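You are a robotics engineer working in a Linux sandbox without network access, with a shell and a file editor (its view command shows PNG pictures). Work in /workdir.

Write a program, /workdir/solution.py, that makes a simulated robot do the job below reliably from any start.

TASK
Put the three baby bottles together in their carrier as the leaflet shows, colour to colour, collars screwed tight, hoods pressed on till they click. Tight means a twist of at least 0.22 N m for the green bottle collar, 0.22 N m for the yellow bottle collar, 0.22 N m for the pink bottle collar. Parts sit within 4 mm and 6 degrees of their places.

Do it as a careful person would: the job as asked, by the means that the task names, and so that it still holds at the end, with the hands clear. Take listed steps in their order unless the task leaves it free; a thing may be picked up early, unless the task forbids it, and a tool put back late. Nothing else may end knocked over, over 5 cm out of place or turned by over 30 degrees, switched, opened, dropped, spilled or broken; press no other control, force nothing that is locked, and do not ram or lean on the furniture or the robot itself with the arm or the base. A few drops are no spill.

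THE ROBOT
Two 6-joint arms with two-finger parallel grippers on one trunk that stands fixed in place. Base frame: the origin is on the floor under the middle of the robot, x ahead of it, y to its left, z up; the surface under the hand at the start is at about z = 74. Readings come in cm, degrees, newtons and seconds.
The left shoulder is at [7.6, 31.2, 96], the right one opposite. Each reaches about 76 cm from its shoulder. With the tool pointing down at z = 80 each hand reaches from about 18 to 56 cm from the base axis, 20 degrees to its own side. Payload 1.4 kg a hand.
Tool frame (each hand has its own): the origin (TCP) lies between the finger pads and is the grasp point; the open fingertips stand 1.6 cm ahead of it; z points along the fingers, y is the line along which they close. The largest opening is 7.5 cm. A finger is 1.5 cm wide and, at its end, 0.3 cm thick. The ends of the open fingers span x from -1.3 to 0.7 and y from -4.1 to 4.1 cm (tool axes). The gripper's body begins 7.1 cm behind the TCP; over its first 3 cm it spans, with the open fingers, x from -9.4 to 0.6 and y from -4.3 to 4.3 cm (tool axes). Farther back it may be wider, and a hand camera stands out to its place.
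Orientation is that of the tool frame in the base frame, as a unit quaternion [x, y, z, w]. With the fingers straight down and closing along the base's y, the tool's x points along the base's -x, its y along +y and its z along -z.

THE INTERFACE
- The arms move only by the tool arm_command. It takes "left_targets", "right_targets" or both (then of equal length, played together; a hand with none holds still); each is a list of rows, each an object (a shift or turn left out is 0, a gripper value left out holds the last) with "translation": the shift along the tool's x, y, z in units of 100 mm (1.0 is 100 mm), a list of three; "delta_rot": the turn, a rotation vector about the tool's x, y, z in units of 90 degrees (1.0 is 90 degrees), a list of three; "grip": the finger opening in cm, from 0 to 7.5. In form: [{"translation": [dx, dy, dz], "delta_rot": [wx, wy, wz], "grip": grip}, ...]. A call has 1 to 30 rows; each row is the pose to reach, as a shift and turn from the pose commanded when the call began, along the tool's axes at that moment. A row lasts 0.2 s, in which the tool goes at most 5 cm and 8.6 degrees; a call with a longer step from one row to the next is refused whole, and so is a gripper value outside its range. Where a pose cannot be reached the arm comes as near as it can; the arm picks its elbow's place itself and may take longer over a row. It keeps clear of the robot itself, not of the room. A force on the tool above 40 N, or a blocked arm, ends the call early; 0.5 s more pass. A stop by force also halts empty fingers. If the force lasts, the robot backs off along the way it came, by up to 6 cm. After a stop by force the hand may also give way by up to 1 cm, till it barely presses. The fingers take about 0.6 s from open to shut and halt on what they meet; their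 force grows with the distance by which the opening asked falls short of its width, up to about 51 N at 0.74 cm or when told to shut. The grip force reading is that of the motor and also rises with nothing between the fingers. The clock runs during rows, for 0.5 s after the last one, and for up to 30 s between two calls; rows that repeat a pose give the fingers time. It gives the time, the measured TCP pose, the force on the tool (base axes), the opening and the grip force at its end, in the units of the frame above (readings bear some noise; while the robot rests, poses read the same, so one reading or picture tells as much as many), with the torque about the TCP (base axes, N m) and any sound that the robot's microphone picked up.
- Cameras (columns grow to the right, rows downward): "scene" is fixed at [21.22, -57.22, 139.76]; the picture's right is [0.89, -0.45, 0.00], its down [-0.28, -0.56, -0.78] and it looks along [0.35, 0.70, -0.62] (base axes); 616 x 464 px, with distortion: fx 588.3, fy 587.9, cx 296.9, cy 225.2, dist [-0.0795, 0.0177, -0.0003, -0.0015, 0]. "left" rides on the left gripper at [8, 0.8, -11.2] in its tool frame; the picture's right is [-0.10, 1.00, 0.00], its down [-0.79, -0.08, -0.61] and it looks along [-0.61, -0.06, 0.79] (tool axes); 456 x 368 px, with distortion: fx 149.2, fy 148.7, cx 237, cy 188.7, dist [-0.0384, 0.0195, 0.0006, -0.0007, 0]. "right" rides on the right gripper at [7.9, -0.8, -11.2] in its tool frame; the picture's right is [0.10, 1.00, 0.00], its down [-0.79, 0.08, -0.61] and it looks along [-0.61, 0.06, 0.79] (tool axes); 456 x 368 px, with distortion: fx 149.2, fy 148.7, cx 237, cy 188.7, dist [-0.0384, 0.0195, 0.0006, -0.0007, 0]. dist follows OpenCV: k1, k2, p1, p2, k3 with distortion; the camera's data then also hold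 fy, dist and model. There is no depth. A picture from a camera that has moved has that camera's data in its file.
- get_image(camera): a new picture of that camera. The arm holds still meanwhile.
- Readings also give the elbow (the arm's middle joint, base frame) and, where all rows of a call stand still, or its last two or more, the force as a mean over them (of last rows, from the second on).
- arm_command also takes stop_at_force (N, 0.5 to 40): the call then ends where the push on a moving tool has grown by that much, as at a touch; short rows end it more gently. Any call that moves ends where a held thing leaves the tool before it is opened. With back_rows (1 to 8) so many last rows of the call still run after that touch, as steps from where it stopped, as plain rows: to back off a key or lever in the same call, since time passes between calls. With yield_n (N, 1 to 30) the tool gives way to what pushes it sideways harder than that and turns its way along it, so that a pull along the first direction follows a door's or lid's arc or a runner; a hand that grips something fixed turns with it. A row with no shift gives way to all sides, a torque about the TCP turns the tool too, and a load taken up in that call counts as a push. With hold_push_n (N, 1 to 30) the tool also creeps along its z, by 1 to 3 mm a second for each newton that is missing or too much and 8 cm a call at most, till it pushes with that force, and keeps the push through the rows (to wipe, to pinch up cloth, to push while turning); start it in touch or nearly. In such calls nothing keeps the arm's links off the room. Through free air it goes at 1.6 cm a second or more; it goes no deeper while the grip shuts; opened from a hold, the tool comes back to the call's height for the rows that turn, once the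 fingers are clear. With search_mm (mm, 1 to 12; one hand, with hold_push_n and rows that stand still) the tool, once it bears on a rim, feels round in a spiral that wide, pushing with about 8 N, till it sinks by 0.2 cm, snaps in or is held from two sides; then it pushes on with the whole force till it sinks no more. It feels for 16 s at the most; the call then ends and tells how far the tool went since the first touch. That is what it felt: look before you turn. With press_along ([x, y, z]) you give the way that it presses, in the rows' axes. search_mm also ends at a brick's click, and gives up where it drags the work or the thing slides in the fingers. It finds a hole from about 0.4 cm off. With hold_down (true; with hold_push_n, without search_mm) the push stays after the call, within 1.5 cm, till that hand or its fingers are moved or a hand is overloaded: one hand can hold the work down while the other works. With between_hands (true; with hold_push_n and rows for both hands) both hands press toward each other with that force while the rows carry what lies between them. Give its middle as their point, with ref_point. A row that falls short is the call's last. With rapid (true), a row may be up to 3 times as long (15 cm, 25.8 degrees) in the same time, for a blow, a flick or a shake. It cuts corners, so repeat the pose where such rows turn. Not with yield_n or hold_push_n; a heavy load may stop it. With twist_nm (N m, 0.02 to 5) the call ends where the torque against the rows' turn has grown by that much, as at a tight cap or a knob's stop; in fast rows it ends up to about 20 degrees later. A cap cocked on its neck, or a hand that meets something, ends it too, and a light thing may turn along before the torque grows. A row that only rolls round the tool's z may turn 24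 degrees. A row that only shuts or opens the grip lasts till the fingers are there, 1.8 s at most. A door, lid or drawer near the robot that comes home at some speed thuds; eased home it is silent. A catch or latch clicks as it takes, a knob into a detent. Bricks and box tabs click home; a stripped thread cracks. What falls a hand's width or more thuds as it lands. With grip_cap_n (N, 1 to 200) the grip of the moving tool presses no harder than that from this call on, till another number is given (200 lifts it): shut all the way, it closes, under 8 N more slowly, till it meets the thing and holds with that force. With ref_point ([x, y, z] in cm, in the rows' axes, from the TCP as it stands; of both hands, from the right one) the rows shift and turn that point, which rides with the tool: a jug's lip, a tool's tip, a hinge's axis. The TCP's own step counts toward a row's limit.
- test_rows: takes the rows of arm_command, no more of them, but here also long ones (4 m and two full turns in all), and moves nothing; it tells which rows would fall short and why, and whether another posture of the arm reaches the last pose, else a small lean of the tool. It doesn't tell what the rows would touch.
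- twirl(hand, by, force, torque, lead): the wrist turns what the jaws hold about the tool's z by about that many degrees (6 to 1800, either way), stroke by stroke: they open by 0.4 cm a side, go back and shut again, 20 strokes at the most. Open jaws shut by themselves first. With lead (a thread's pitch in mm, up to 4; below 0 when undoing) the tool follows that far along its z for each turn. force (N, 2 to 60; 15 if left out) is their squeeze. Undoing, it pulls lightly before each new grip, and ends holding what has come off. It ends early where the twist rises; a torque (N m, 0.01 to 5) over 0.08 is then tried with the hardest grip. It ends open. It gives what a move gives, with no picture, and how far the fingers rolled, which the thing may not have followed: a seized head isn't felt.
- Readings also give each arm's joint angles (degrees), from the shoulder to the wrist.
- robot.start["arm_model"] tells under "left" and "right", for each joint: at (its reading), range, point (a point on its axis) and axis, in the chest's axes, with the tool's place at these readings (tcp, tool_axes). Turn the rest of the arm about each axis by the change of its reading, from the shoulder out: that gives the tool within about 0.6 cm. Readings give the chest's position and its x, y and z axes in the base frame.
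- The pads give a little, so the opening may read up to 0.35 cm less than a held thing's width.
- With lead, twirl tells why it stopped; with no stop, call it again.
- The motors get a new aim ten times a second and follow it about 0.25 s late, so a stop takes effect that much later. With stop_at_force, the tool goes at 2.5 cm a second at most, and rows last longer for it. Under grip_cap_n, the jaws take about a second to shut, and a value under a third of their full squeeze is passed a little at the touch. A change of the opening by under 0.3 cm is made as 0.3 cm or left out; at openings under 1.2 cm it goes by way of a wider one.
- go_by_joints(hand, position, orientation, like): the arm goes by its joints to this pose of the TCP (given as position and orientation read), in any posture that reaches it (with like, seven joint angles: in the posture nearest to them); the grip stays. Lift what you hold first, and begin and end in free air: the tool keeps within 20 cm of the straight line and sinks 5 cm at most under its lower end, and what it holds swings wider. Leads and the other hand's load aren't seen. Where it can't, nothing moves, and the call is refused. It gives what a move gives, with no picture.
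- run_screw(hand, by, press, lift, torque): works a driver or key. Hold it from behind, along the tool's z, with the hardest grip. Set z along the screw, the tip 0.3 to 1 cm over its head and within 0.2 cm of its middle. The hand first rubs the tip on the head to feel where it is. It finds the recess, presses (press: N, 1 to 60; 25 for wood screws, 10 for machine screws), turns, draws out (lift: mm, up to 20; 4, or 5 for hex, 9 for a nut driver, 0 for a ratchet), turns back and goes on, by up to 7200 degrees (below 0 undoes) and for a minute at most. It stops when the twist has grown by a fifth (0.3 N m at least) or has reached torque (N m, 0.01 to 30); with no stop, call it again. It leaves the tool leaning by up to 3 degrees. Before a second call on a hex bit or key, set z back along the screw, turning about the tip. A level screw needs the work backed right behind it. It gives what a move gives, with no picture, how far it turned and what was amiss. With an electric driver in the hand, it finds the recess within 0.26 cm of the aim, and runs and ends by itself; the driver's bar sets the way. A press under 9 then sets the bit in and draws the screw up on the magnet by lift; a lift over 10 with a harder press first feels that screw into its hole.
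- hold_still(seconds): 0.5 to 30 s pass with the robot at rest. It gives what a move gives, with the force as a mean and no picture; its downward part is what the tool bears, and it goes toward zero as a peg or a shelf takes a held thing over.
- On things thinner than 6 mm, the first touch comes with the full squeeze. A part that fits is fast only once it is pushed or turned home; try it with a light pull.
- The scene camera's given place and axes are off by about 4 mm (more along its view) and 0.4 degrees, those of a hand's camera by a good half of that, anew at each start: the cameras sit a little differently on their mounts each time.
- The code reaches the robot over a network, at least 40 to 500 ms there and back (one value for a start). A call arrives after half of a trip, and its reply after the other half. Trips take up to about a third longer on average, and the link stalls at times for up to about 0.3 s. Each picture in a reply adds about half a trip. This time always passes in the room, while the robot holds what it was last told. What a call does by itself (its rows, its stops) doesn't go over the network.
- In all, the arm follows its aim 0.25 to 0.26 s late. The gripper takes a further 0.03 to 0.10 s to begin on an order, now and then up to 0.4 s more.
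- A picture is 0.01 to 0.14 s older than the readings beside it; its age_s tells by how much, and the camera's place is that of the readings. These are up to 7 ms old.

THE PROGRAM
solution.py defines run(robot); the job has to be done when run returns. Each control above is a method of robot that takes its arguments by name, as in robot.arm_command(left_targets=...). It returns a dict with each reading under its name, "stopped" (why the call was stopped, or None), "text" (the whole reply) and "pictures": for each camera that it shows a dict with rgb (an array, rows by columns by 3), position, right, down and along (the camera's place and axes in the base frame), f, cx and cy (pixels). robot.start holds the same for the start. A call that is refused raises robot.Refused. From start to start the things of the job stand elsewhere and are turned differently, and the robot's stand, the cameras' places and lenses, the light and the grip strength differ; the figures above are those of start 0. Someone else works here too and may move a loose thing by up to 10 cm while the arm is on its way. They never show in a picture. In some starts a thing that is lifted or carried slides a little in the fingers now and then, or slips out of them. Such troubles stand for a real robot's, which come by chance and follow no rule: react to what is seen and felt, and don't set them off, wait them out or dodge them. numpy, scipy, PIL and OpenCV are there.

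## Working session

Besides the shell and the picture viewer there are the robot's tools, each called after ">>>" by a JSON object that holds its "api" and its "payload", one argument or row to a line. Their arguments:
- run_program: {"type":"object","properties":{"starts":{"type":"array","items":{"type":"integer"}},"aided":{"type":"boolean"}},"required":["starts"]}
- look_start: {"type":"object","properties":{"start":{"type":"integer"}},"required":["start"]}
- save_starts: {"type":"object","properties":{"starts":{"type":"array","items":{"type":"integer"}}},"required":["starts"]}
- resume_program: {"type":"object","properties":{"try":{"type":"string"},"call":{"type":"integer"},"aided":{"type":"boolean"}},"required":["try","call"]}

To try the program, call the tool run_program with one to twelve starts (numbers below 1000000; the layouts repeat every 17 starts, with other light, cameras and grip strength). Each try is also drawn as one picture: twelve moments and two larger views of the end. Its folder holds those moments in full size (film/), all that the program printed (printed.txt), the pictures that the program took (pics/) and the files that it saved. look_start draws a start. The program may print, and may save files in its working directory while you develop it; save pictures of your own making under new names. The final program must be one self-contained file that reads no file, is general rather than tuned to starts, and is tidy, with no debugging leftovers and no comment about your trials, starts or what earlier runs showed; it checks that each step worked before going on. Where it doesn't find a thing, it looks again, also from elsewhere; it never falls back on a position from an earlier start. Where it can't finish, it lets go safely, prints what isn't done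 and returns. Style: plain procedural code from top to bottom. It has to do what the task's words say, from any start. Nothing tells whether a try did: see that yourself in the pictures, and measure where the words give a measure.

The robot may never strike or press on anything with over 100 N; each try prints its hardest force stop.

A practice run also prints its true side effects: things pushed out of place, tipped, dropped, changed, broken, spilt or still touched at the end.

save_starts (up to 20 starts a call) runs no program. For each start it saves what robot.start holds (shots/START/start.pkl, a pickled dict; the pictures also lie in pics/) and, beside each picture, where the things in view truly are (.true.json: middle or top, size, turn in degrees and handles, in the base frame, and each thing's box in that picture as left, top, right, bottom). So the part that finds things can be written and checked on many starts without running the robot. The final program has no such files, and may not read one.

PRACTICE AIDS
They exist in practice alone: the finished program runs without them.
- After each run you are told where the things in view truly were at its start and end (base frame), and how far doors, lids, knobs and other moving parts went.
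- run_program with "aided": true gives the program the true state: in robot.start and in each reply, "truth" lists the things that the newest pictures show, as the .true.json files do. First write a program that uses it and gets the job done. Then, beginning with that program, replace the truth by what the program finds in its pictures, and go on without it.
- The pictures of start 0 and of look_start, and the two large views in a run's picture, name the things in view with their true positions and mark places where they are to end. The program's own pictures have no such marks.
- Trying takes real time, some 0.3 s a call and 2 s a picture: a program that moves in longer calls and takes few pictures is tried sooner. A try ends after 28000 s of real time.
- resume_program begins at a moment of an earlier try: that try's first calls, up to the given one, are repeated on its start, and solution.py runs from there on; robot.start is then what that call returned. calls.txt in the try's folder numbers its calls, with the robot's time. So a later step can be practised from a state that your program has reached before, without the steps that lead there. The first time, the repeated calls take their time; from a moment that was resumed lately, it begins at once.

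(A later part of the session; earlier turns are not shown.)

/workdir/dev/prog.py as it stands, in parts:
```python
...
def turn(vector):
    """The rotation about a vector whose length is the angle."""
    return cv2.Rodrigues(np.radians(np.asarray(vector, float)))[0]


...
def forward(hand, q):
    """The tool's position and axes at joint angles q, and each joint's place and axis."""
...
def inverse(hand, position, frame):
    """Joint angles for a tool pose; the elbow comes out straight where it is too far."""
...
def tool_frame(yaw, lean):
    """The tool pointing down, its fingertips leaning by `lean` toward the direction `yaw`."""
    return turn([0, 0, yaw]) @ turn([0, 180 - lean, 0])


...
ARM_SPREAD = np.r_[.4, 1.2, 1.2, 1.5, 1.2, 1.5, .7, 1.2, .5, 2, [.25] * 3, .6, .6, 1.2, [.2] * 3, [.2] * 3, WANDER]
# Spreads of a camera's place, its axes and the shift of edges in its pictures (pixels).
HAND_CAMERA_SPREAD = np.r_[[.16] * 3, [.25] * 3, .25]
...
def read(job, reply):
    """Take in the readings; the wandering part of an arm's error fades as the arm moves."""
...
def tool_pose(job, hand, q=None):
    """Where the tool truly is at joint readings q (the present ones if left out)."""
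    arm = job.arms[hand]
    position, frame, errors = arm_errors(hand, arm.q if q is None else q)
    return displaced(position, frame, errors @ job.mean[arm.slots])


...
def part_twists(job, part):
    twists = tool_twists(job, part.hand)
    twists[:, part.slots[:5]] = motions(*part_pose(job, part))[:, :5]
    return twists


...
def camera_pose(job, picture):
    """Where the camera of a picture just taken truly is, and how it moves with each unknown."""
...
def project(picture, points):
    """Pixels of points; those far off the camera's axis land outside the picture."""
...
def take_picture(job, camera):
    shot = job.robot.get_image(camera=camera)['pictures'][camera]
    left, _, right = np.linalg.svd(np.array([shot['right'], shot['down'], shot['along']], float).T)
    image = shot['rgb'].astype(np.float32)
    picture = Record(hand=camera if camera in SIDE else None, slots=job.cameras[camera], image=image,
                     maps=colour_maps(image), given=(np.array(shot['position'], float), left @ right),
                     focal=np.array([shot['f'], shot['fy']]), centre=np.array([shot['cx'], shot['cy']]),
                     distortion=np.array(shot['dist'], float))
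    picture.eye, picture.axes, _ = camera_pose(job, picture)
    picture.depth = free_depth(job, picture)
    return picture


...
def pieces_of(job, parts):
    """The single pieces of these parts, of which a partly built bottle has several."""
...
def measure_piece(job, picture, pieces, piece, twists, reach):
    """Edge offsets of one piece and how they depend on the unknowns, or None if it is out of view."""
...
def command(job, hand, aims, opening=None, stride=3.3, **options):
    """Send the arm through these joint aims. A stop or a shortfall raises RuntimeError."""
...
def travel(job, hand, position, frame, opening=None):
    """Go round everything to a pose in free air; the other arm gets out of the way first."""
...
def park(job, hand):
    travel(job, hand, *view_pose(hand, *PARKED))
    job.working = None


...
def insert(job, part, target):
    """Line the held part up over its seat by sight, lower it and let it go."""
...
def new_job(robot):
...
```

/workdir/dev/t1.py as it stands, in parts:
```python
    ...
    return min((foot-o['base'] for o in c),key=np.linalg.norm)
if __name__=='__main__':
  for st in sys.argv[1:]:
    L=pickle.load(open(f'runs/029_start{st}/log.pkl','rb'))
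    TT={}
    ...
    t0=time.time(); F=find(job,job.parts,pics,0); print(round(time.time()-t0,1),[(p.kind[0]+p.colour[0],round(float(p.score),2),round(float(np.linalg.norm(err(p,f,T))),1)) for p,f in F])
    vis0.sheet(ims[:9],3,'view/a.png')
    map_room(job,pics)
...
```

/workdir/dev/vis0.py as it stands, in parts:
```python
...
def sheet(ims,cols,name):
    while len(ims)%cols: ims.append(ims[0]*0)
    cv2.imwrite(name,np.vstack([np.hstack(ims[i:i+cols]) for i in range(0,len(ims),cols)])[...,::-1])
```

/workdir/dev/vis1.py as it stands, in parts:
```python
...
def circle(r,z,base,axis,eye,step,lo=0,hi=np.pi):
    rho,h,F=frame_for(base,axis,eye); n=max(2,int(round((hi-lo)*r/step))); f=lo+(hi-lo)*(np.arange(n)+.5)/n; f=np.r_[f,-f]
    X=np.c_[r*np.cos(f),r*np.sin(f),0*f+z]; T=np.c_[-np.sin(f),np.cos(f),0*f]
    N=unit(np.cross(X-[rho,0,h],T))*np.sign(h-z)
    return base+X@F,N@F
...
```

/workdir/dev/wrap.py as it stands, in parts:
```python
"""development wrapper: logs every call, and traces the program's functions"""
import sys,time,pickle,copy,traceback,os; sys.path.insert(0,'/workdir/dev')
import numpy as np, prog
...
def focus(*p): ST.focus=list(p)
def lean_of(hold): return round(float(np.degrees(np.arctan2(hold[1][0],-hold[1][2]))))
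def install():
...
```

```bash
cd /workdir; sed -i 's/np.arctan2(hold\[1\]\[0\],-hold\[1\]\[2\])/np.arctan2(-hold[1][0],-hold[1][2])/' dev/wrap.py; cat > dev/ana.py <<'E'
import sys,pickle,glob,os; sys.path.insert(0,'/workdir/dev')
from prog import *
import prog, vis0, vis1
np.set_printoptions(precision=2,suppress=True,linewidth=220)
def load(run):
    d=glob.glob(f'/workdir/runs/{run}*')[0]; L=pickle.load(open(d+'/log.pkl','rb'))
    return Record(dir=d,L=L,calls={l['call'][2]:l for l in L if 'call' in l},snap={l['n']:l for l in L if 'snap' in l},after={l['n']:l for l in L if 'after' in l},room=L[-1].get('room'),
                  files=sorted(glob.glob(d+'/pics/*.png')))
def reply(R,n):
    l=dict(R.calls[n]); cam=l['call'][1]['camera']
    order=[k for k in sorted(R.calls) if R.calls[k]['call'][0]=='get_image']
    fs=[f for f in R.files if not os.path.basename(f).startswith('000_')]; f=fs[order.index(n)]; assert cam in f,(f,cam)
    l['pictures']={cam:dict(l['pictures'][cam],rgb=cv2.imread(f)[...,::-1].copy())}; return l
def job_at(R,n,which='snap'):
    job=pickle.loads((R.snap if which=='snap' else R.after)[n][which]); job.room=R.room; l=reply(R,n); job.robot=Record(get_image=lambda camera:l); return job,l
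def crop(pic,S,centre,half,s,dots=True):
    u,v=project(pic,np.array(centre)); u0,v0=int(u)-half,int(v)-half
    M=np.array([[s,0,-(u0-.5)*s-.5],[0,s,-(v0-.5)*s-.5]],float)
    im=cv2.warpAffine(pic.image.astype(np.uint8),M,(int(2*half*s),)*2,flags=cv2.INTER_CUBIC)
    if dots:
      for x in S:
        for p,c,o in zip(project(pic,x.points),x.clarity,x.offset):
            q=M@np.r_[p,1]; cv2.circle(im,(int(round(q[0])),int(round(q[1]))),1,(255,255,255) if c>.5 and abs(o)<.5 else (0,0,255) if c<=.5 else (255,0,0) if o>0 else (0,255,255),-1)
    return im
def sightings(job,pic,reach=3):
    pic.eye,pic.axes,ct=camera_pose(job,pic); parts=[p for p in job.parts if p.known]; P=pieces_of(job,parts)
    return [s for s in (measure_piece(job,pic,P,p,part_twists(job,p.part)-ct,reach) for p in P if p.kind!='ring' or len(p.part.pieces)==1) if s]
def view(run,ns,size=480,cols=4,half=None,dz=0,out='view/a.png',dots=True):
    R=load(run); ims=[]
    for n in ns:
        job,l=job_at(R,n,'after'); pic=take_picture(job,l['call'][1]['camera']); S=sightings(job,pic)
        c=tool_pose(job,job.working or 'left')[0]+[0,0,dz]; h=half or 60
        im=crop(pic,S,c,h,size/2/h,dots); cv2.putText(im,str(n),(5,20),0,.7,(255,255,255),2); ims.append(im)
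    vis0.sheet(ims,cols,out)
if __name__=='__main__':
    a=sys.argv; view(a[1],[int(x) for x in a[4:]],half=int(a[2]),dz=float(a[3]))
E
python - <<'E'
import sys; sys.path.insert(0,'dev')
from ana import *
R=load('030'); pq=None
for n in range(33,78):
    l=R.calls[n]
    if 'q' in l:
        nx=next(R.calls[k] for k in range(n+1,n+9) if 'aim' in R.calls[k])
        aim=l['aim']['left']
        if pq is not None: print(n,l['ctx'][-1][:4],len(l['call'][1]['left_targets']),'daim',aim-pa,'dq',l['q']-pq,'lead',aim-l['q'],np.array(l['left_wrist_force']))
        pq=l['q']; pa=aim
E
python dev/ana.py 030 60 -7 28 33 44 91 108 132 39 128
```

```text
35 trav 15 daim [ 52.34  23.82 -11.61 -13.16   2.1    7.16] dq [ 52.15  23.85 -12.68 -11.13   1.75   6.18] lead [ 0.17 -0.3   0.53 -1.05  0.78  0.54] [-9.9  3.7 -2.4]
37 sett 1 daim [ 0.11  1.3  -1.42  1.26  0.12  1.18] dq [ 0.26  1.13 -1.21  0.13  0.33  1.14] lead [ 0.02 -0.14  0.33  0.08  0.57  0.58] [-6.1  3.2 -2.4]
38 sett 1 daim [-0.29  0.19 -0.25  0.46 -1.01  0.  ] dq [-0.19  0.25 -0.18  0.6  -0.19  0.1 ] lead [-0.08 -0.2   0.26 -0.06 -0.26  0.48] [ 2.4 -2.2  0.6]
40 lowe 1 daim [ 0.22 -1.92  4.98 -4.65  0.    0.  ] dq [ 0.12 -1.48  5.02 -3.32 -0.14  0.05] lead [ 0.01 -0.63  0.22 -1.39 -0.11  0.42] [10.7 -5.  -0.3]
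41 lowe 1 daim [-0.18 -0.32  2.56 -3.22  0.91  0.  ] dq [-0.13 -0.72  3.   -3.89  0.27 -0.01] lead [-0.05 -0.23 -0.22 -0.72  0.53  0.43] [-4.2  0.9 -4. ]
42 lowe 1 daim [ 0.23  0.76  1.24 -0.86 -0.95  0.  ] dq [ 0.2  -0.13  1.9  -1.1  -0.14  0.  ] lead [-0.01  0.66 -0.88 -0.48 -0.27  0.43] [-1.  -0.5  2.2]
43 lowe 1 daim [-0.25  0.88 -0.8   0.    0.    0.  ] dq [-0.21  1.22 -1.11 -0.1  -0.03  0.04] lead [-0.05  0.32 -0.57 -0.37 -0.24  0.39] [-10.4   3.9  -1.9]
45 sett 1 daim [-0.06 -1.91  2.19 -0.51 -0.32  0.  ] dq [-0.04 -1.22  1.88 -0.36 -0.2  -0.  ] lead [-0.07 -0.37 -0.26 -0.52 -0.36  0.4 ] [10.2 -4.9  0.4]
46 sett 1 daim [ 0.   -0.17 -0.53 -0.12 -0.07  0.  ] dq [-0.04  0.04 -1.02  0.05 -0.35  0.1 ] lead [-0.03 -0.58  0.23 -0.69 -0.08  0.3 ] [ 6.4 -2.2 -1.6]
47 sett 1 daim [ 0.13 -0.2   1.27 -0.16  1.09 -0.91] dq [ 0.13  0.04  0.31  0.01  0.5  -0.17] lead [-0.03 -0.82  1.2  -0.86  0.51 -0.44] [ 7.4 -3.3 -0.1]
48 sett 1 daim [-0.24 -0.24  0.55 -0.16 -1.01  0.  ] dq [-0.11 -0.27  0.97 -0.27 -0.16 -0.19] lead [-0.17 -0.78  0.77 -0.75 -0.33 -0.25] [ 9.9 -4.4 -0.6]
49 sett 1 daim [ 0.    0.54 -0.84  0.82  0.    0.  ] dq [-0.01 -0.07 -0.56  0.17  0.01  0.09] lead [-0.15 -0.17  0.5  -0.1  -0.35 -0.34] [-9.2  3.8 -2.8]
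50 sett 1 daim [0.15 0.12 0.51 0.   0.   0.  ] dq [-0.   -0.1   1.38  0.02 -0.1  -0.05] lead [ 0.    0.04 -0.37 -0.12 -0.25 -0.29] [ 3.8 -1.9 -0.3]
51 sett 1 daim [ 0.03  0.23 -1.69  0.    0.    0.  ] dq [ 0.07  0.86 -3.12  0.36  0.12 -0.03] lead [-0.04 -0.6   1.06 -0.49 -0.37 -0.26] [-11.1   4.7  -3.1]
52 sett 1 daim [-0.13 -1.11  2.17 -1.07  0.    0.  ] dq [-0.03 -0.45  1.73 -0.33 -0.01  0.01] lead [-0.14 -1.26  1.49 -1.22 -0.37 -0.27] [ 8.8 -3.7 -0.2]
54 sett 1 daim [ 0.   -0.99  1.25 -0.92  0.    0.  ] dq [-0.08 -1.34  2.   -0.91 -0.08 -0.07] lead [-0.06 -0.91  0.75 -1.24 -0.29 -0.2 ] [10.6 -5.4 -0.3]
55 sett 1 daim [ 0.14  0.87 -1.19  0.    0.12  0.  ] dq [ 0.09  0.01 -0.28 -0.43  0.06 -0.06] lead [-0.02 -0.05 -0.15 -0.81 -0.23 -0.13] [-1.3  0.1 -0.8]
56 sett 1 daim [ 0.    0.37 -0.51  1.14  0.06  0.  ] dq [ 0.06  0.16 -0.41  0.   -0.04  0.06] lead [-0.08  0.16 -0.26  0.33 -0.13 -0.19] [-9.   3.8 -2.8]
57 sett 1 daim [-0.14  0.21 -0.11  0.45  0.1   0.  ] dq [-0.23  0.    0.22  0.02  0.02  0.  ] lead [ 0.01  0.38 -0.58  0.75 -0.04 -0.2 ] [-0.4 -0.9  0.4]
58 sett 1 daim [ 0.3   0.22 -0.73  0.43  0.08  0.  ] dq [ 0.35  0.48 -1.14  0.81  0.14 -0.01] lead [-0.04  0.11 -0.18  0.37 -0.1  -0.19] [-9.7  4.4 -3. ]
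59 sett 1 daim [-0.33 -0.75  1.18 -1.07  0.    0.  ] dq [-0.28 -0.16  0.18 -0.06 -0.16 -0.02] lead [-0.09 -0.48  0.83 -0.64  0.06 -0.16] [-2.2  1.3 -1.3]
60 sett 1 daim [ 0.23 -0.09  0.6  -0.31  0.91  0.  ] dq [ 0.14 -0.33  1.71 -0.32  0.38  0.14] lead [-0.   -0.24 -0.28 -0.63  0.6  -0.3 ] [10.5 -4.5  0.1]
61 sett 1 daim [-0.19  0.76 -1.54  0.   -1.05  0.  ] dq [-0.12  0.55 -2.03  0.13 -0.16 -0.04] lead [-0.07 -0.03  0.21 -0.75 -0.29 -0.26] [-10.1   3.9  -1.5]
63 sett 1 daim [ 0.23  0.    0.88  0.31 -0.33  0.  ] dq [ 0.3  -0.14  1.63 -0.09 -0.07  0.01] lead [-0.14  0.11 -0.54 -0.36 -0.55 -0.26] [ 3.8 -1.5  0.5]
64 sett 1 daim [-0.35  0.69 -1.58  0.42 -0.25  0.  ] dq [-0.45  0.46 -1.6   0.19 -0.56 -0.04] lead [-0.03  0.34 -0.52 -0.13 -0.25 -0.23] [-10.1   4.5  -3.6]
65 sett 1 daim [ 0.39 -0.76  0.78  0.25  1.12  0.  ] dq [ 0.32 -0.05 -0.22  0.18  0.2   0.04] lead [ 0.04 -0.37  0.48 -0.06  0.67 -0.27] [-1.8  1.4 -2.2]
66 sett 1 daim [-0.21 -0.21  0.99  0.08  0.12  0.  ] dq [-0.17 -0.22  1.66 -0.06  0.2  -0.14] lead [-0.01 -0.36 -0.19  0.08  0.59 -0.12] [10.7 -4.6 -0.4]
67 sett 1 daim [ 0.24  0.53 -1.5   0.16 -0.87  0.  ] dq [ 0.14  0.02 -1.12  0.22 -0.23  0.03] lead [ 0.1   0.16 -0.57  0.03 -0.05 -0.15] [ 4.7 -2.1  1.5]
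68 sett 1 daim [-0.18  0.03  0.    0.    0.97  0.  ] dq [-0.04  0.17 -0.69  0.11  0.33 -0.01] lead [-0.04  0.02  0.12 -0.08  0.59 -0.14] [-4.8  2.6 -1.1]
69 sett 1 daim [ 0.   -0.64  1.07 -0.84 -0.96  0.  ] dq [-0.08 -0.17  1.3  -0.22 -0.22  0.12] lead [ 0.04 -0.44 -0.11 -0.7  -0.15 -0.27] [ 9.8 -4.7 -0.1]
70 sett 1 daim [ 0.14  0.55 -1.05  0.79  0.87  0.  ] dq [ 0.2   0.05 -0.63 -0.2   0.34 -0.02] lead [-0.01  0.05 -0.54  0.29  0.38 -0.25] [-4.3  1.7 -2. ]
72 sett 1 daim [ 0.06 -0.83  0.92 -0.09 -0.99  0.  ] dq [ 0.03 -0.06 -0.09  0.45 -0.33 -0.12] lead [ 0.01 -0.71  0.48 -0.25 -0.28 -0.13] [-0.9  0.3 -3.5]
73 lowe 1 daim [ 0.02 -0.27  1.32 -1.94  0.94  0.  ] dq [ 0.02 -0.57  1.84 -1.22  0.25  0.1 ] lead [ 0.01 -0.41 -0.05 -0.97  0.41 -0.23] [ 9.7 -3.2  1.1]
74 lowe 1 daim [ 0.    0.8   0.28 -0.83 -0.9   0.  ] dq [ 0.04  0.13  0.67 -1.19 -0.14 -0.07] lead [-0.04  0.27 -0.43 -0.61 -0.34 -0.16] [ 1.1 -0.6  1. ]
75 lowe 1 daim [-0.15  0.18  0.43 -0.45  0.    0.  ] dq [-0.13  0.11  0.25 -0.47  0.   -0.02] lead [-0.05  0.34 -0.24 -0.58 -0.34 -0.14] [-1.   0.5  1.2]
76 lowe 1 daim [ 0.22  0.08  0.59 -0.4   0.    0.  ] dq [ 0.16 -0.08  0.52 -0.44  0.05  0.15] lead [ 0.    0.5  -0.17 -0.54 -0.4  -0.29] [ 6.1 -2.   7. ]
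77 lowe 1 daim [-0.05  0.4  -0.1   0.55 -0.02  0.01] dq [-0.05  0.47 -0.78  0.64 -0.12 -0.14] lead [ 0.    0.43  0.51 -0.63 -0.3  -0.14] [-0.5  1.   8.6]
```

View /workdir/view/a.png

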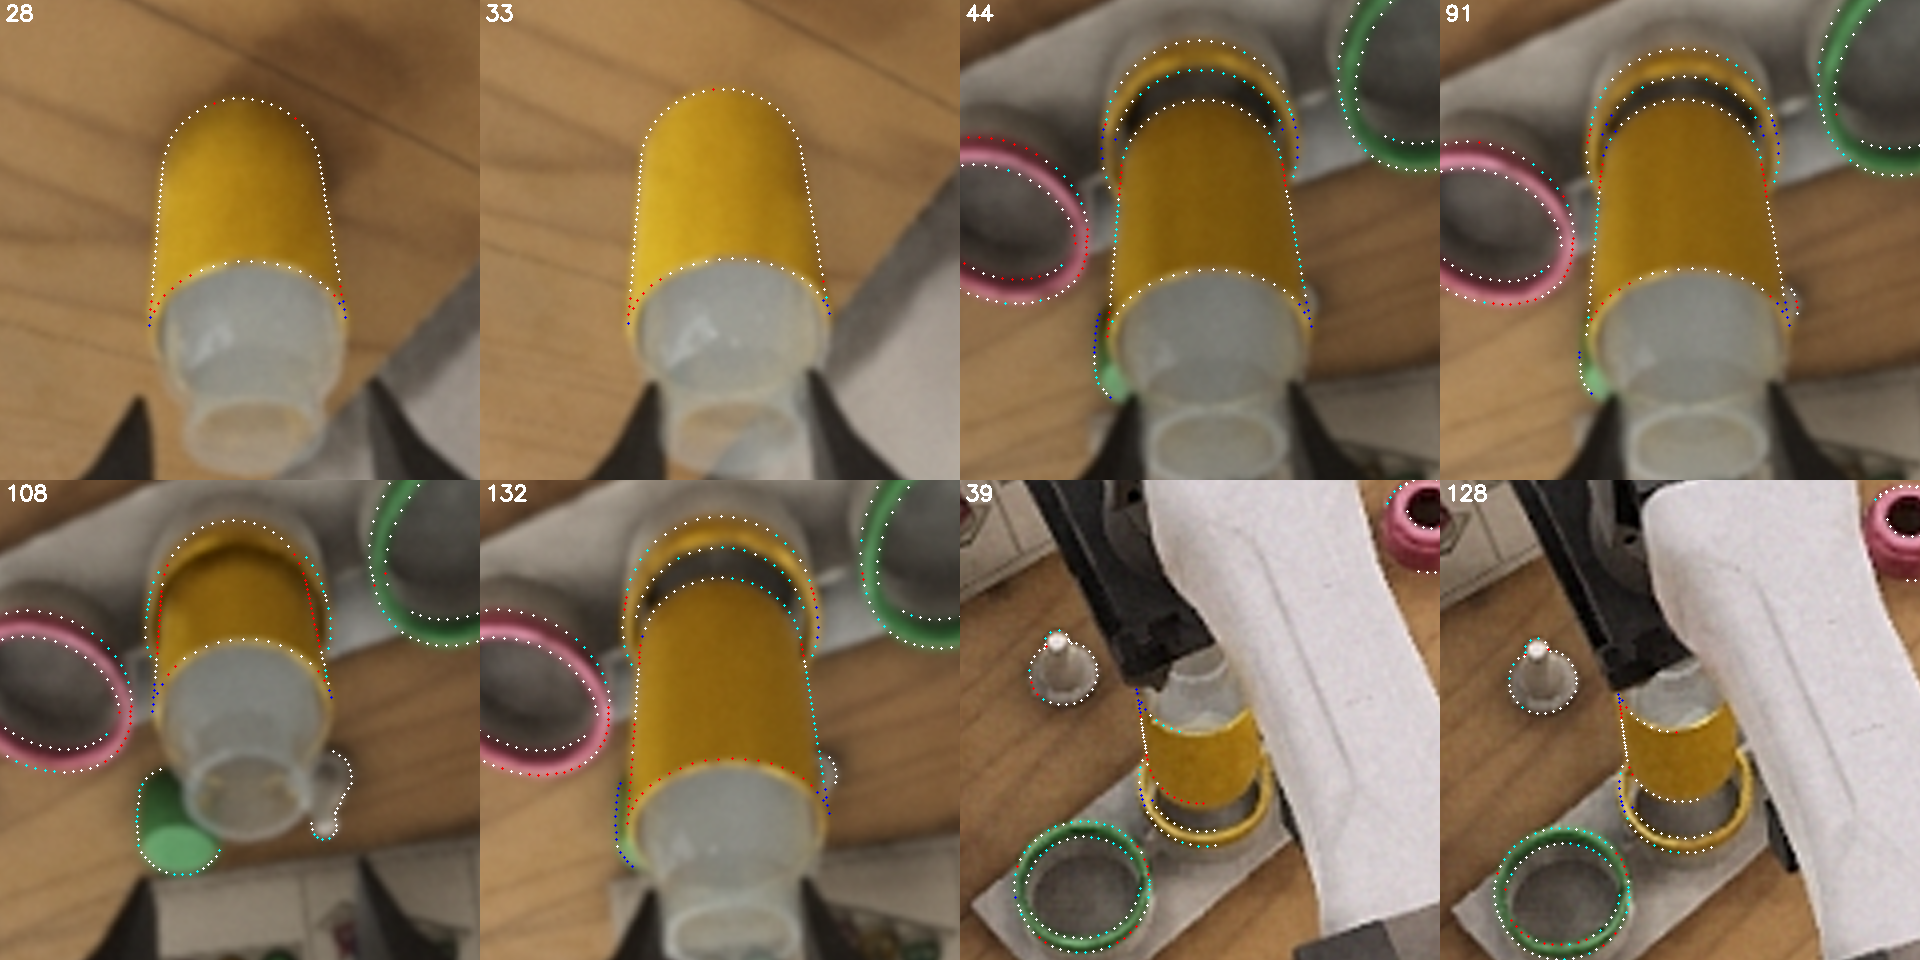

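```bash
cd /workdir; cat > solution.py <<'E'
import sys
sys.path.insert(0,'/workdir/dev')
from prog import *
import pickle
np.set_printoptions(precision=2,suppress=True,linewidth=220)
def run(robot):
    job=new_job(robot); h='left'; arm=job.arms[h]; D=[]
    park(job,'right')
    for p,yaw,lean in (([53,10,93],-20,20),([40,15,93],-20,10)):
        travel(job,h,np.array(p,float),tool_frame(yaw,lean))
        P,F=forward(h,arm.aim)[:2]; out=turn([0,0,yaw])
        for ax,steps in ((0,[.1]*8+[-.1]*14+[.3]*4+[-.3]*3),(2,[-.15]*8+[.15]*8),(1,[.1]*6+[-.1]*8)):
            for i,s in enumerate(steps):
                P=P+out[:,ax]*s; command(job,h,[inverse(h,P,F)])
                D.append((ax,s,arm.aim.copy(),arm.q.copy(),arm.force,job.reply['time_s'],0))
                if i%4==3:
                    r=robot.hold_still(seconds=1.5); read(job,r); D.append((ax,0,arm.aim.copy(),arm.q.copy(),arm.force,r['time_s'],1))
    pickle.dump(D,open('steps.pkl','wb'))
E
echo
```

```text
(no output)
```

>>> {"api": "run_program", "payload": {
  "starts": [7],
  "aided": true
}}

```text
start 7: the program ran to its end; ended at 180 s after 149 calls; force stops 0; side effects: none; picture: runs/031_start7/film.png
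truly, at the start (base frame, cm): bottle carrier middle [53.0, 10.0, 75.9], turned -90.0 degrees; green sleeved bottle middle [38.1, 32.1, 79.6], turned -151.0 degrees; vent tube middle [49.5, 38.5, 79.3], turned -107.0 degrees; teat middle [34.8, 19.1, 76.1], turned -100.0 degrees; yellow sleeved bottle middle [46.5, 53.3, 79.6], turned 154.0 degrees; vent tube middle [55.7, 36.6, 79.3], turned -107.0 degrees; teat middle [67.4, -17.8, 76.1], turned -175.0 degrees; pink sleeved bottle middle [62.7, 23.7, 79.6], turned -89.0 degrees; vent tube middle [62.0, 34.7, 79.3], turned -107.0 degrees; teat middle [63.6, 10.5, 76.1], turned 88.0 degrees; green bottle collar middle [38.2, 5.0, 75.3], turned 7.0 degrees; green bottle hood middle [62.7, 3.1, 76.0], turned -113.0 degrees; yellow bottle collar middle [42.1, -11.0, 75.3], turned -4.0 degrees; yellow bottle hood middle [50.7, -19.9, 76.0], turned 115.0 degrees; pink bottle collar middle [57.1, -9.3, 75.3], turned 73.0 degrees; pink bottle hood middle [40.0, -3.6, 76.0], turned -45.0 degrees
truly, at the end (base frame, cm): bottle carrier middle [53.0, 10.0, 75.9], turned -90.0 degrees; green sleeved bottle middle [38.1, 32.1, 79.6], turned -151.0 degrees; vent tube middle [49.5, 38.5, 79.3], turned -107.0 degrees; teat middle [34.8, 19.1, 76.1], turned -100.0 degrees; yellow sleeved bottle middle [46.5, 53.3, 79.6], turned 154.0 degrees; vent tube middle [55.7, 36.6, 79.3], turned -107.0 degrees; teat middle [67.4, -17.8, 76.1], turned -175.0 degrees; pink sleeved bottle middle [62.7, 23.7, 79.6], turned -89.0 degrees; vent tube middle [62.0, 34.7, 79.3], turned -107.0 degrees; teat middle [63.6, 10.5, 76.1], turned 88.0 degrees; green bottle collar middle [38.2, 5.0, 75.3], turned 7.0 degrees; green bottle hood middle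 [62.7, 3.1, 76.0], turned -113.0 degrees; yellow bottle collar middle [42.1, -11.0, 75.3], turned -4.0 degrees; yellow bottle hood middle [50.7, -19.9, 76.0], turned 115.0 degrees; pink bottle collar middle [57.1, -9.3, 75.3], turned 73.0 degrees; pink bottle hood middle [40.0, -3.6, 76.0], turned -45.0 degrees
```

```bash
cd /workdir; python - <<'E'
import sys; sys.path.insert(0,'dev')
from ana import *
D=pickle.load(open('runs/031_start7/steps.pkl','rb')); o=turn([0,0,-20]); p0=forward('left',D[0][2])[0]
for ax,s,aim,q,F,t,hold in D[:56]:
    print(ax,'hold' if hold else f'{s:+.2f}',((forward('left',aim)[0]-p0)@o)[[0,2]],(forward('left',q)[0]-p0)@o,'lead',(aim-q)[1:4],'F',(F@o)[[0,2]].round(1))
E
```

```text
0 +0.10 [0. 0.] [-0.11 -0.19 -0.2 ] lead [-0.18 -0.06 -0.18] F [-4.6 -1.6]
0 +0.10 [0.1 0. ] [ 0.11 -0.25  0.05] lead [ 0.2  -0.28  0.26] F [-10.5  -2.2]
0 +0.10 [0.2 0. ] [ 0.23 -0.25  0.15] lead [ 0.47 -0.58  0.5 ] F [-11.   -3.7]
0 +0.10 [0.3 0. ] [ 0.24 -0.26  0.15] lead [ 0.86 -1.29  0.83] F [-11.   -2.8]
0 hold [0.3 0. ] [ 0.24 -0.26  0.15] lead [ 0.86 -1.29  0.83] F [-10.   -1.3]
0 +0.10 [0.4 0. ] [ 0.56 -0.25  0.19] lead [ 0.66 -0.91  1.05] F [-11.  -3.]
0 +0.10 [0.5 0. ] [ 0.61 -0.26  0.21] lead [ 0.79 -1.12  1.09] F [-11.3  -2.8]
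0 +0.10 [ 0.6 -0. ] [ 0.66 -0.2   0.15] lead [ 0.83 -1.31  1.11] F [-12.2  -2.7]
0 +0.10 [0.7 0. ] [ 0.83 -0.24  0.28] lead [ 0.68 -0.75  0.84] F [-12.4  -2.3]
0 hold [0.7 0. ] [ 0.8  -0.25  0.27] lead [ 0.84 -1.08  1.  ] F [-11.1  -2.5]
0 -0.10 [ 0.6 -0. ] [ 0.78 -0.21  0.26] lead [0.18 0.14 0.3 ] F [1.9 1.6]
0 -0.10 [0.5 0. ] [ 0.41 -0.14 -0.18] lead [-0.12 -0.14 -0.08] F [9.6 2.1]
0 -0.10 [0.4 0. ] [ 0.15 -0.16 -0.29] lead [ 0.03 -0.61 -0.08] F [12.6  1.5]
0 -0.10 [0.3 0. ] [-0.08 -0.15 -0.36] lead [ 0.14 -0.94 -0.13] F [12.5  1. ]
0 hold [0.3 0. ] [-0.03 -0.15 -0.34] lead [ 0.22 -1.06  0.06] F [9.9 1.6]
0 -0.10 [0.2 0. ] [-0.03 -0.15 -0.34] lead [-0.23 -0.24 -0.31] F [10.1  1. ]
0 -0.10 [0.1 0. ] [-0.16 -0.16 -0.31] lead [-0.14 -0.34 -0.3 ] F [11.8  1.6]
0 -0.10 [0. 0.] [-0.27 -0.14 -0.4 ] lead [-0.04 -0.73 -0.01] F [12.2  1.5]
0 -0.10 [-0.1  0. ] [-0.29 -0.15 -0.38] lead [-0.2  -0.41 -0.06] F [12.7  1.8]
0 hold [-0.1  0. ] [-0.29 -0.14 -0.37] lead [-0.19 -0.41 -0.07] F [9.8 1.6]
0 -0.10 [-0.2  0. ] [-0.44 -0.14 -0.31] lead [-0.22 -0.19 -0.36] F [10.3  2. ]
0 -0.10 [-0.3  0. ] [-0.47 -0.15 -0.34] lead [-0.49  0.23 -0.51] F [11.2  2.4]
0 -0.10 [-0.4  0. ] [-0.67 -0.11 -0.35] lead [-0.31 -0.1  -0.49] F [11.2  2.8]
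0 -0.10 [-0.5  0. ] [-0.63 -0.1  -0.34] lead [-0.68  0.56 -0.68] F [11.  1.]
0 hold [-0.5  0. ] [-0.63 -0.11 -0.33] lead [-0.43  0.12 -0.36] F [9.4 1.1]
0 -0.10 [-0.6  0. ] [-0.7  -0.1  -0.33] lead [-0.74  0.68 -0.72] F [11.6  1.7]
0 -0.10 [-0.7  0. ] [-0.84 -0.19 -0.38] lead [-0.6   0.31 -0.5 ] F [11.7  2.6]
0 +0.30 [-0.4  0. ] [-0.46 -0.19  0.04] lead [ 0.4  -0.66  0.4 ] F [-10.1  -2.9]
0 +0.30 [-0.1  0. ] [ 0.02 -0.17  0.18] lead [ 0.7  -0.99  1.06] F [-11.4  -3.3]
0 hold [-0.1  0. ] [-0.01 -0.17  0.17] lead [ 0.79 -1.18  1.13] F [-11.1  -2.3]
0 +0.30 [0.2 0. ] [ 0.35 -0.18  0.18] lead [ 0.64 -0.88  1.02] F [-11.4  -3.5]
0 +0.30 [0.5 0. ] [ 0.62 -0.18  0.18] lead [ 0.82 -1.22  1.18] F [-11.3  -2.6]
0 -0.30 [0.2 0. ] [ 0.25 -0.17 -0.17] lead [-0.26  0.09  0.1 ] F [8.2 2.2]
0 -0.30 [-0.1  0. ] [-0.34 -0.17 -0.33] lead [-0.24 -0.2  -0.34] F [11.9  2.1]
0 hold [-0.1  0. ] [-0.31 -0.17 -0.32] lead [-0.14 -0.37 -0.16] F [11.2  1.8]
0 -0.30 [-0.4  0. ] [-0.59 -0.19 -0.32] lead [-0.46  0.22 -0.56] F [11.6  1.6]
2 -0.15 [-0.4  -0.15] [-0.56 -0.12 -0.38] lead [-0.6   0.68 -0.88] F [5.9 0.1]
2 -0.15 [-0.4 -0.3] [-0.55 -0.14 -0.51] lead [-0.68  0.87 -0.99] F [10.1  2.5]
2 -0.15 [-0.4  -0.45] [-0.58 -0.15 -0.75] lead [-0.53  0.39 -0.67] F [11.3  1.4]
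2 -0.15 [-0.4 -0.6] [-0.54 -0.18 -0.85] lead [-0.51  0.44 -0.63] F [8.9 0.5]
2 hold [-0.4 -0.6] [-0.53 -0.17 -0.84] lead [-0.4   0.26 -0.45] F [9.8 1.1]
2 -0.15 [-0.4  -0.75] [-0.59 -0.1  -1.09] lead [-0.44  0.13 -0.5 ] F [10.7  1.6]
2 -0.15 [-0.4 -0.9] [-0.51 -0.12 -1.09] lead [-0.45  0.45 -0.59] F [9.1 1.7]
2 -0.15 [-0.4  -1.05] [-0.64 -0.11 -1.43] lead [-0.45  0.08 -0.56] F [12.2  1.3]
2 -0.15 [-0.4 -1.2] [-0.56 -0.12 -1.44] lead [-0.25 -0.01 -0.32] F [10.   1.4]
2 hold [-0.4 -1.2] [-0.56 -0.12 -1.43] lead [-0.25  0.01 -0.35] F [9.4 2. ]
2 +0.15 [-0.4  -1.05] [-0.58 -0.11 -1.43] lead [-0.14 -0.52  0.08] F [11.  1.]
2 +0.15 [-0.4 -0.9] [-0.41 -0.15 -1.26] lead [-0.45  0.03  0.05] F [-3.6 -2.6]
2 +0.15 [-0.4  -0.75] [-0.23 -0.18 -1.  ] lead [-0.32 -0.03  0.5 ] F [-2.8 -2.5]
2 +0.15 [-0.4 -0.6] [-0.2  -0.16 -0.78] lead [-0.29  0.05  0.49] F [-1.9 -2.2]
2 hold [-0.4 -0.6] [-0.23 -0.16 -0.75] lead [-0.36  0.27  0.24] F [-2. -2.]
2 +0.15 [-0.4  -0.45] [-0.23 -0.13 -0.66] lead [-0.32  0.06  0.4 ] F [-2.6 -3.4]
2 +0.15 [-0.4 -0.3] [-0.31 -0.2  -0.63] lead [ 0.02 -0.82  0.95] F [ 2.3 -1.8]
2 +0.15 [-0.4  -0.15] [-0.23 -0.22 -0.31] lead [ 0.08 -0.59  0.92] F [5.4 0.5]
2 +0.15 [-0.4  0. ] [-0.23 -0.18 -0.17] lead [ 0.1  -0.65  0.96] F [-3.8 -2.2]
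2 hold [-0.4  0. ] [-0.27 -0.19 -0.15] lead [-0.04 -0.31  0.61] F [-3.4 -3. ]
```

```bash
cd /workdir; python - <<'E'
import sys; sys.path.insert(0,'dev')
from ana import *
np.set_printoptions(precision=3)
R=load('030'); E=[];M=[];prev=None;J=[]
for n,l in R.calls.items():
    if 'q' in l and l['hand']=='left':
        qa=np.delete(l['left_joint angles'],2); p,F=forward('left',qa)[:2]; P=np.array(l['left_position']); G=Rotation.from_quat(l['left_orientation']).as_matrix()
        E.append(np.r_[P-p,Rotation.from_matrix(G@F.T).as_rotvec(degrees=True)]); prev=(P,G,p,F)
        if 37<n<62: print(n,qa,'lead',l['aim']['left']-qa,E[-1])
    elif 'left' in l['pictures'] and prev:
        c=l['pictures']['left']; A=np.array([c['right'],c['down'],c['along']]).T
        M.append([np.r_[G.T@(c['position']-P),Rotation.from_matrix(G.T@A).as_rotvec(degrees=True)] for P,G in (prev[:2],prev[2:])])
print(np.mean(E,0),np.std(E,0)); M=np.array(M); print(M.mean(0),M.std(0))
print(R.calls[44].keys(), R.calls[44]['text'][:600])
E
```

```text
38 [22.9 53.1 41.  68.6 92.3  5.4] lead [-0.07  -0.078  0.109  0.019 -0.333  0.426] [-0.004 -0.031 -0.035 -0.033  0.074 -0.086]
40 [23.  51.7 45.9 65.4 92.1  5.4] lead [ 0.047 -0.594  0.19  -1.426 -0.133  0.426] [ 0.006 -0.046 -0.014 -0.033 -0.021 -0.043]
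41 [22.9 50.9 49.1 61.3 92.3  5.4] lead [-0.036 -0.115 -0.447 -0.545  0.58   0.426] [ 0.006  0.004  0.005  0.066  0.038 -0.   ]
42 [23.1 51.  50.5 60.5 92.2  5.4] lead [-0.008  0.546 -0.609 -0.601 -0.267  0.426] [-0.04   0.015 -0.028  0.018  0.023 -0.007]
43 [22.9 52.  49.9 60.1 92.2  5.4] lead [-0.055  0.426 -0.811 -0.201 -0.267  0.426] [ 0.011 -0.005  0.019 -0.015  0.046  0.034]
45 [22.9 50.8 51.6 59.8 92.   5.5] lead [-0.116 -0.281 -0.317 -0.407 -0.386  0.326] [-0.015  0.051 -0.051  0.051  0.131 -0.025]
46 [22.8 50.9 50.6 59.9 91.7  5.6] lead [-0.016 -0.551  0.157 -0.626 -0.157  0.226] [-0.01  -0.026  0.012 -0.043  0.033 -0.102]
47 [23.  50.9 51.  59.8 92.1  5.3] lead [-0.089 -0.749  1.027 -0.685  0.533 -0.381] [0.008 0.053 0.015 0.029 0.067 0.118]
48 [22.8 50.7 51.8 59.7 92.   5.2] lead [-0.132 -0.784  0.779 -0.749 -0.373 -0.281] [-0.02  -0.034 -0.003 -0.022  0.023 -0.077]
49 [22.8 50.5 51.4 59.7 92.   5.2] lead [-0.132 -0.041  0.337  0.069 -0.373 -0.281] [-0.033 -0.021 -0.043  0.013  0.148  0.026]
50 [22.8 50.4 52.9 59.7 91.9  5.2] lead [ 0.019  0.176 -0.652  0.069 -0.273 -0.281] [ 0.01  -0.03   0.015 -0.008  0.05  -0.012]
51 [22.9 51.2 50.  59.9 91.9  5.2] lead [-0.051 -0.397  0.554 -0.131 -0.273 -0.281] [0.042 0.024 0.059 0.113 0.009 0.024]
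52 [22.9 50.9 51.2 59.9 91.9  5.2] lead [-0.183 -1.206  1.524 -1.201 -0.273 -0.281] [-0.002  0.068 -0.059  0.127  0.058  0.056]
54 [22.8 49.6 53.3 59.  91.9  5.1] lead [-0.083 -0.899  0.675 -1.221 -0.273 -0.181] [ 0.029  0.01   0.027 -0.011 -0.047  0.038]
55 [22.9 49.6 53.  58.6 91.9  5.1] lead [-0.044 -0.028 -0.211 -0.821 -0.151 -0.181] [ 0.043  0.036  0.013  0.062 -0.077  0.007]
56 [23.  49.8 52.5 58.6 92.   5.2] lead [-0.144  0.138 -0.221  0.323 -0.188 -0.281] [ 0.01   0.05   0.002 -0.023  0.021 -0.034]
57 [22.7 49.8 52.8 58.6 91.9  5.1] lead [ 0.019  0.353 -0.634  0.769  0.014 -0.181] [ 0.019  0.005  0.043  0.025 -0.071  0.03 ]
58 [23.  50.2 51.7 59.3 92.   5.1] lead [ 0.019  0.169 -0.267  0.495 -0.002 -0.181] [-0.031 -0.013 -0.014  0.122  0.052 -0.021]
59 [22.8 50.2 51.7 59.4 92.   5.1] lead [-0.11  -0.583  0.918 -0.674 -0.002 -0.181] [-0.011  0.006  0.042 -0.065 -0.018 -0.016]
60 [22.9 49.8 53.4 59.1 92.2  5.1] lead [ 0.02  -0.271 -0.183 -0.681  0.713 -0.181] [-0.012  0.009 -0.019  0.072 -0.021  0.127]
61 [22.8 50.3 51.5 59.2 92.2  5.1] lead [-0.068 -0.009  0.175 -0.781 -0.341 -0.181] [ 0.015 -0.027  0.004 -0.082 -0.018  0.057]
[ 0.002 -0.001  0.    -0.004  0.003 -0.006] [0.021 0.028 0.033 0.053 0.06  0.059]
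[[  8.017   0.665 -11.282 -28.26  -31.291  91.742]
 [  8.016   0.664 -11.282 -28.255 -31.288  91.758]] [[0.072 0.044 0.078 0.258 0.284 0.104]
 [0.078 0.044 0.083 0.252 0.29  0.124]]
dict_keys(['stopped', 'text', 'taken', 'truth', 'call', 'ctx', 'aim', 'pictures']) taken
```

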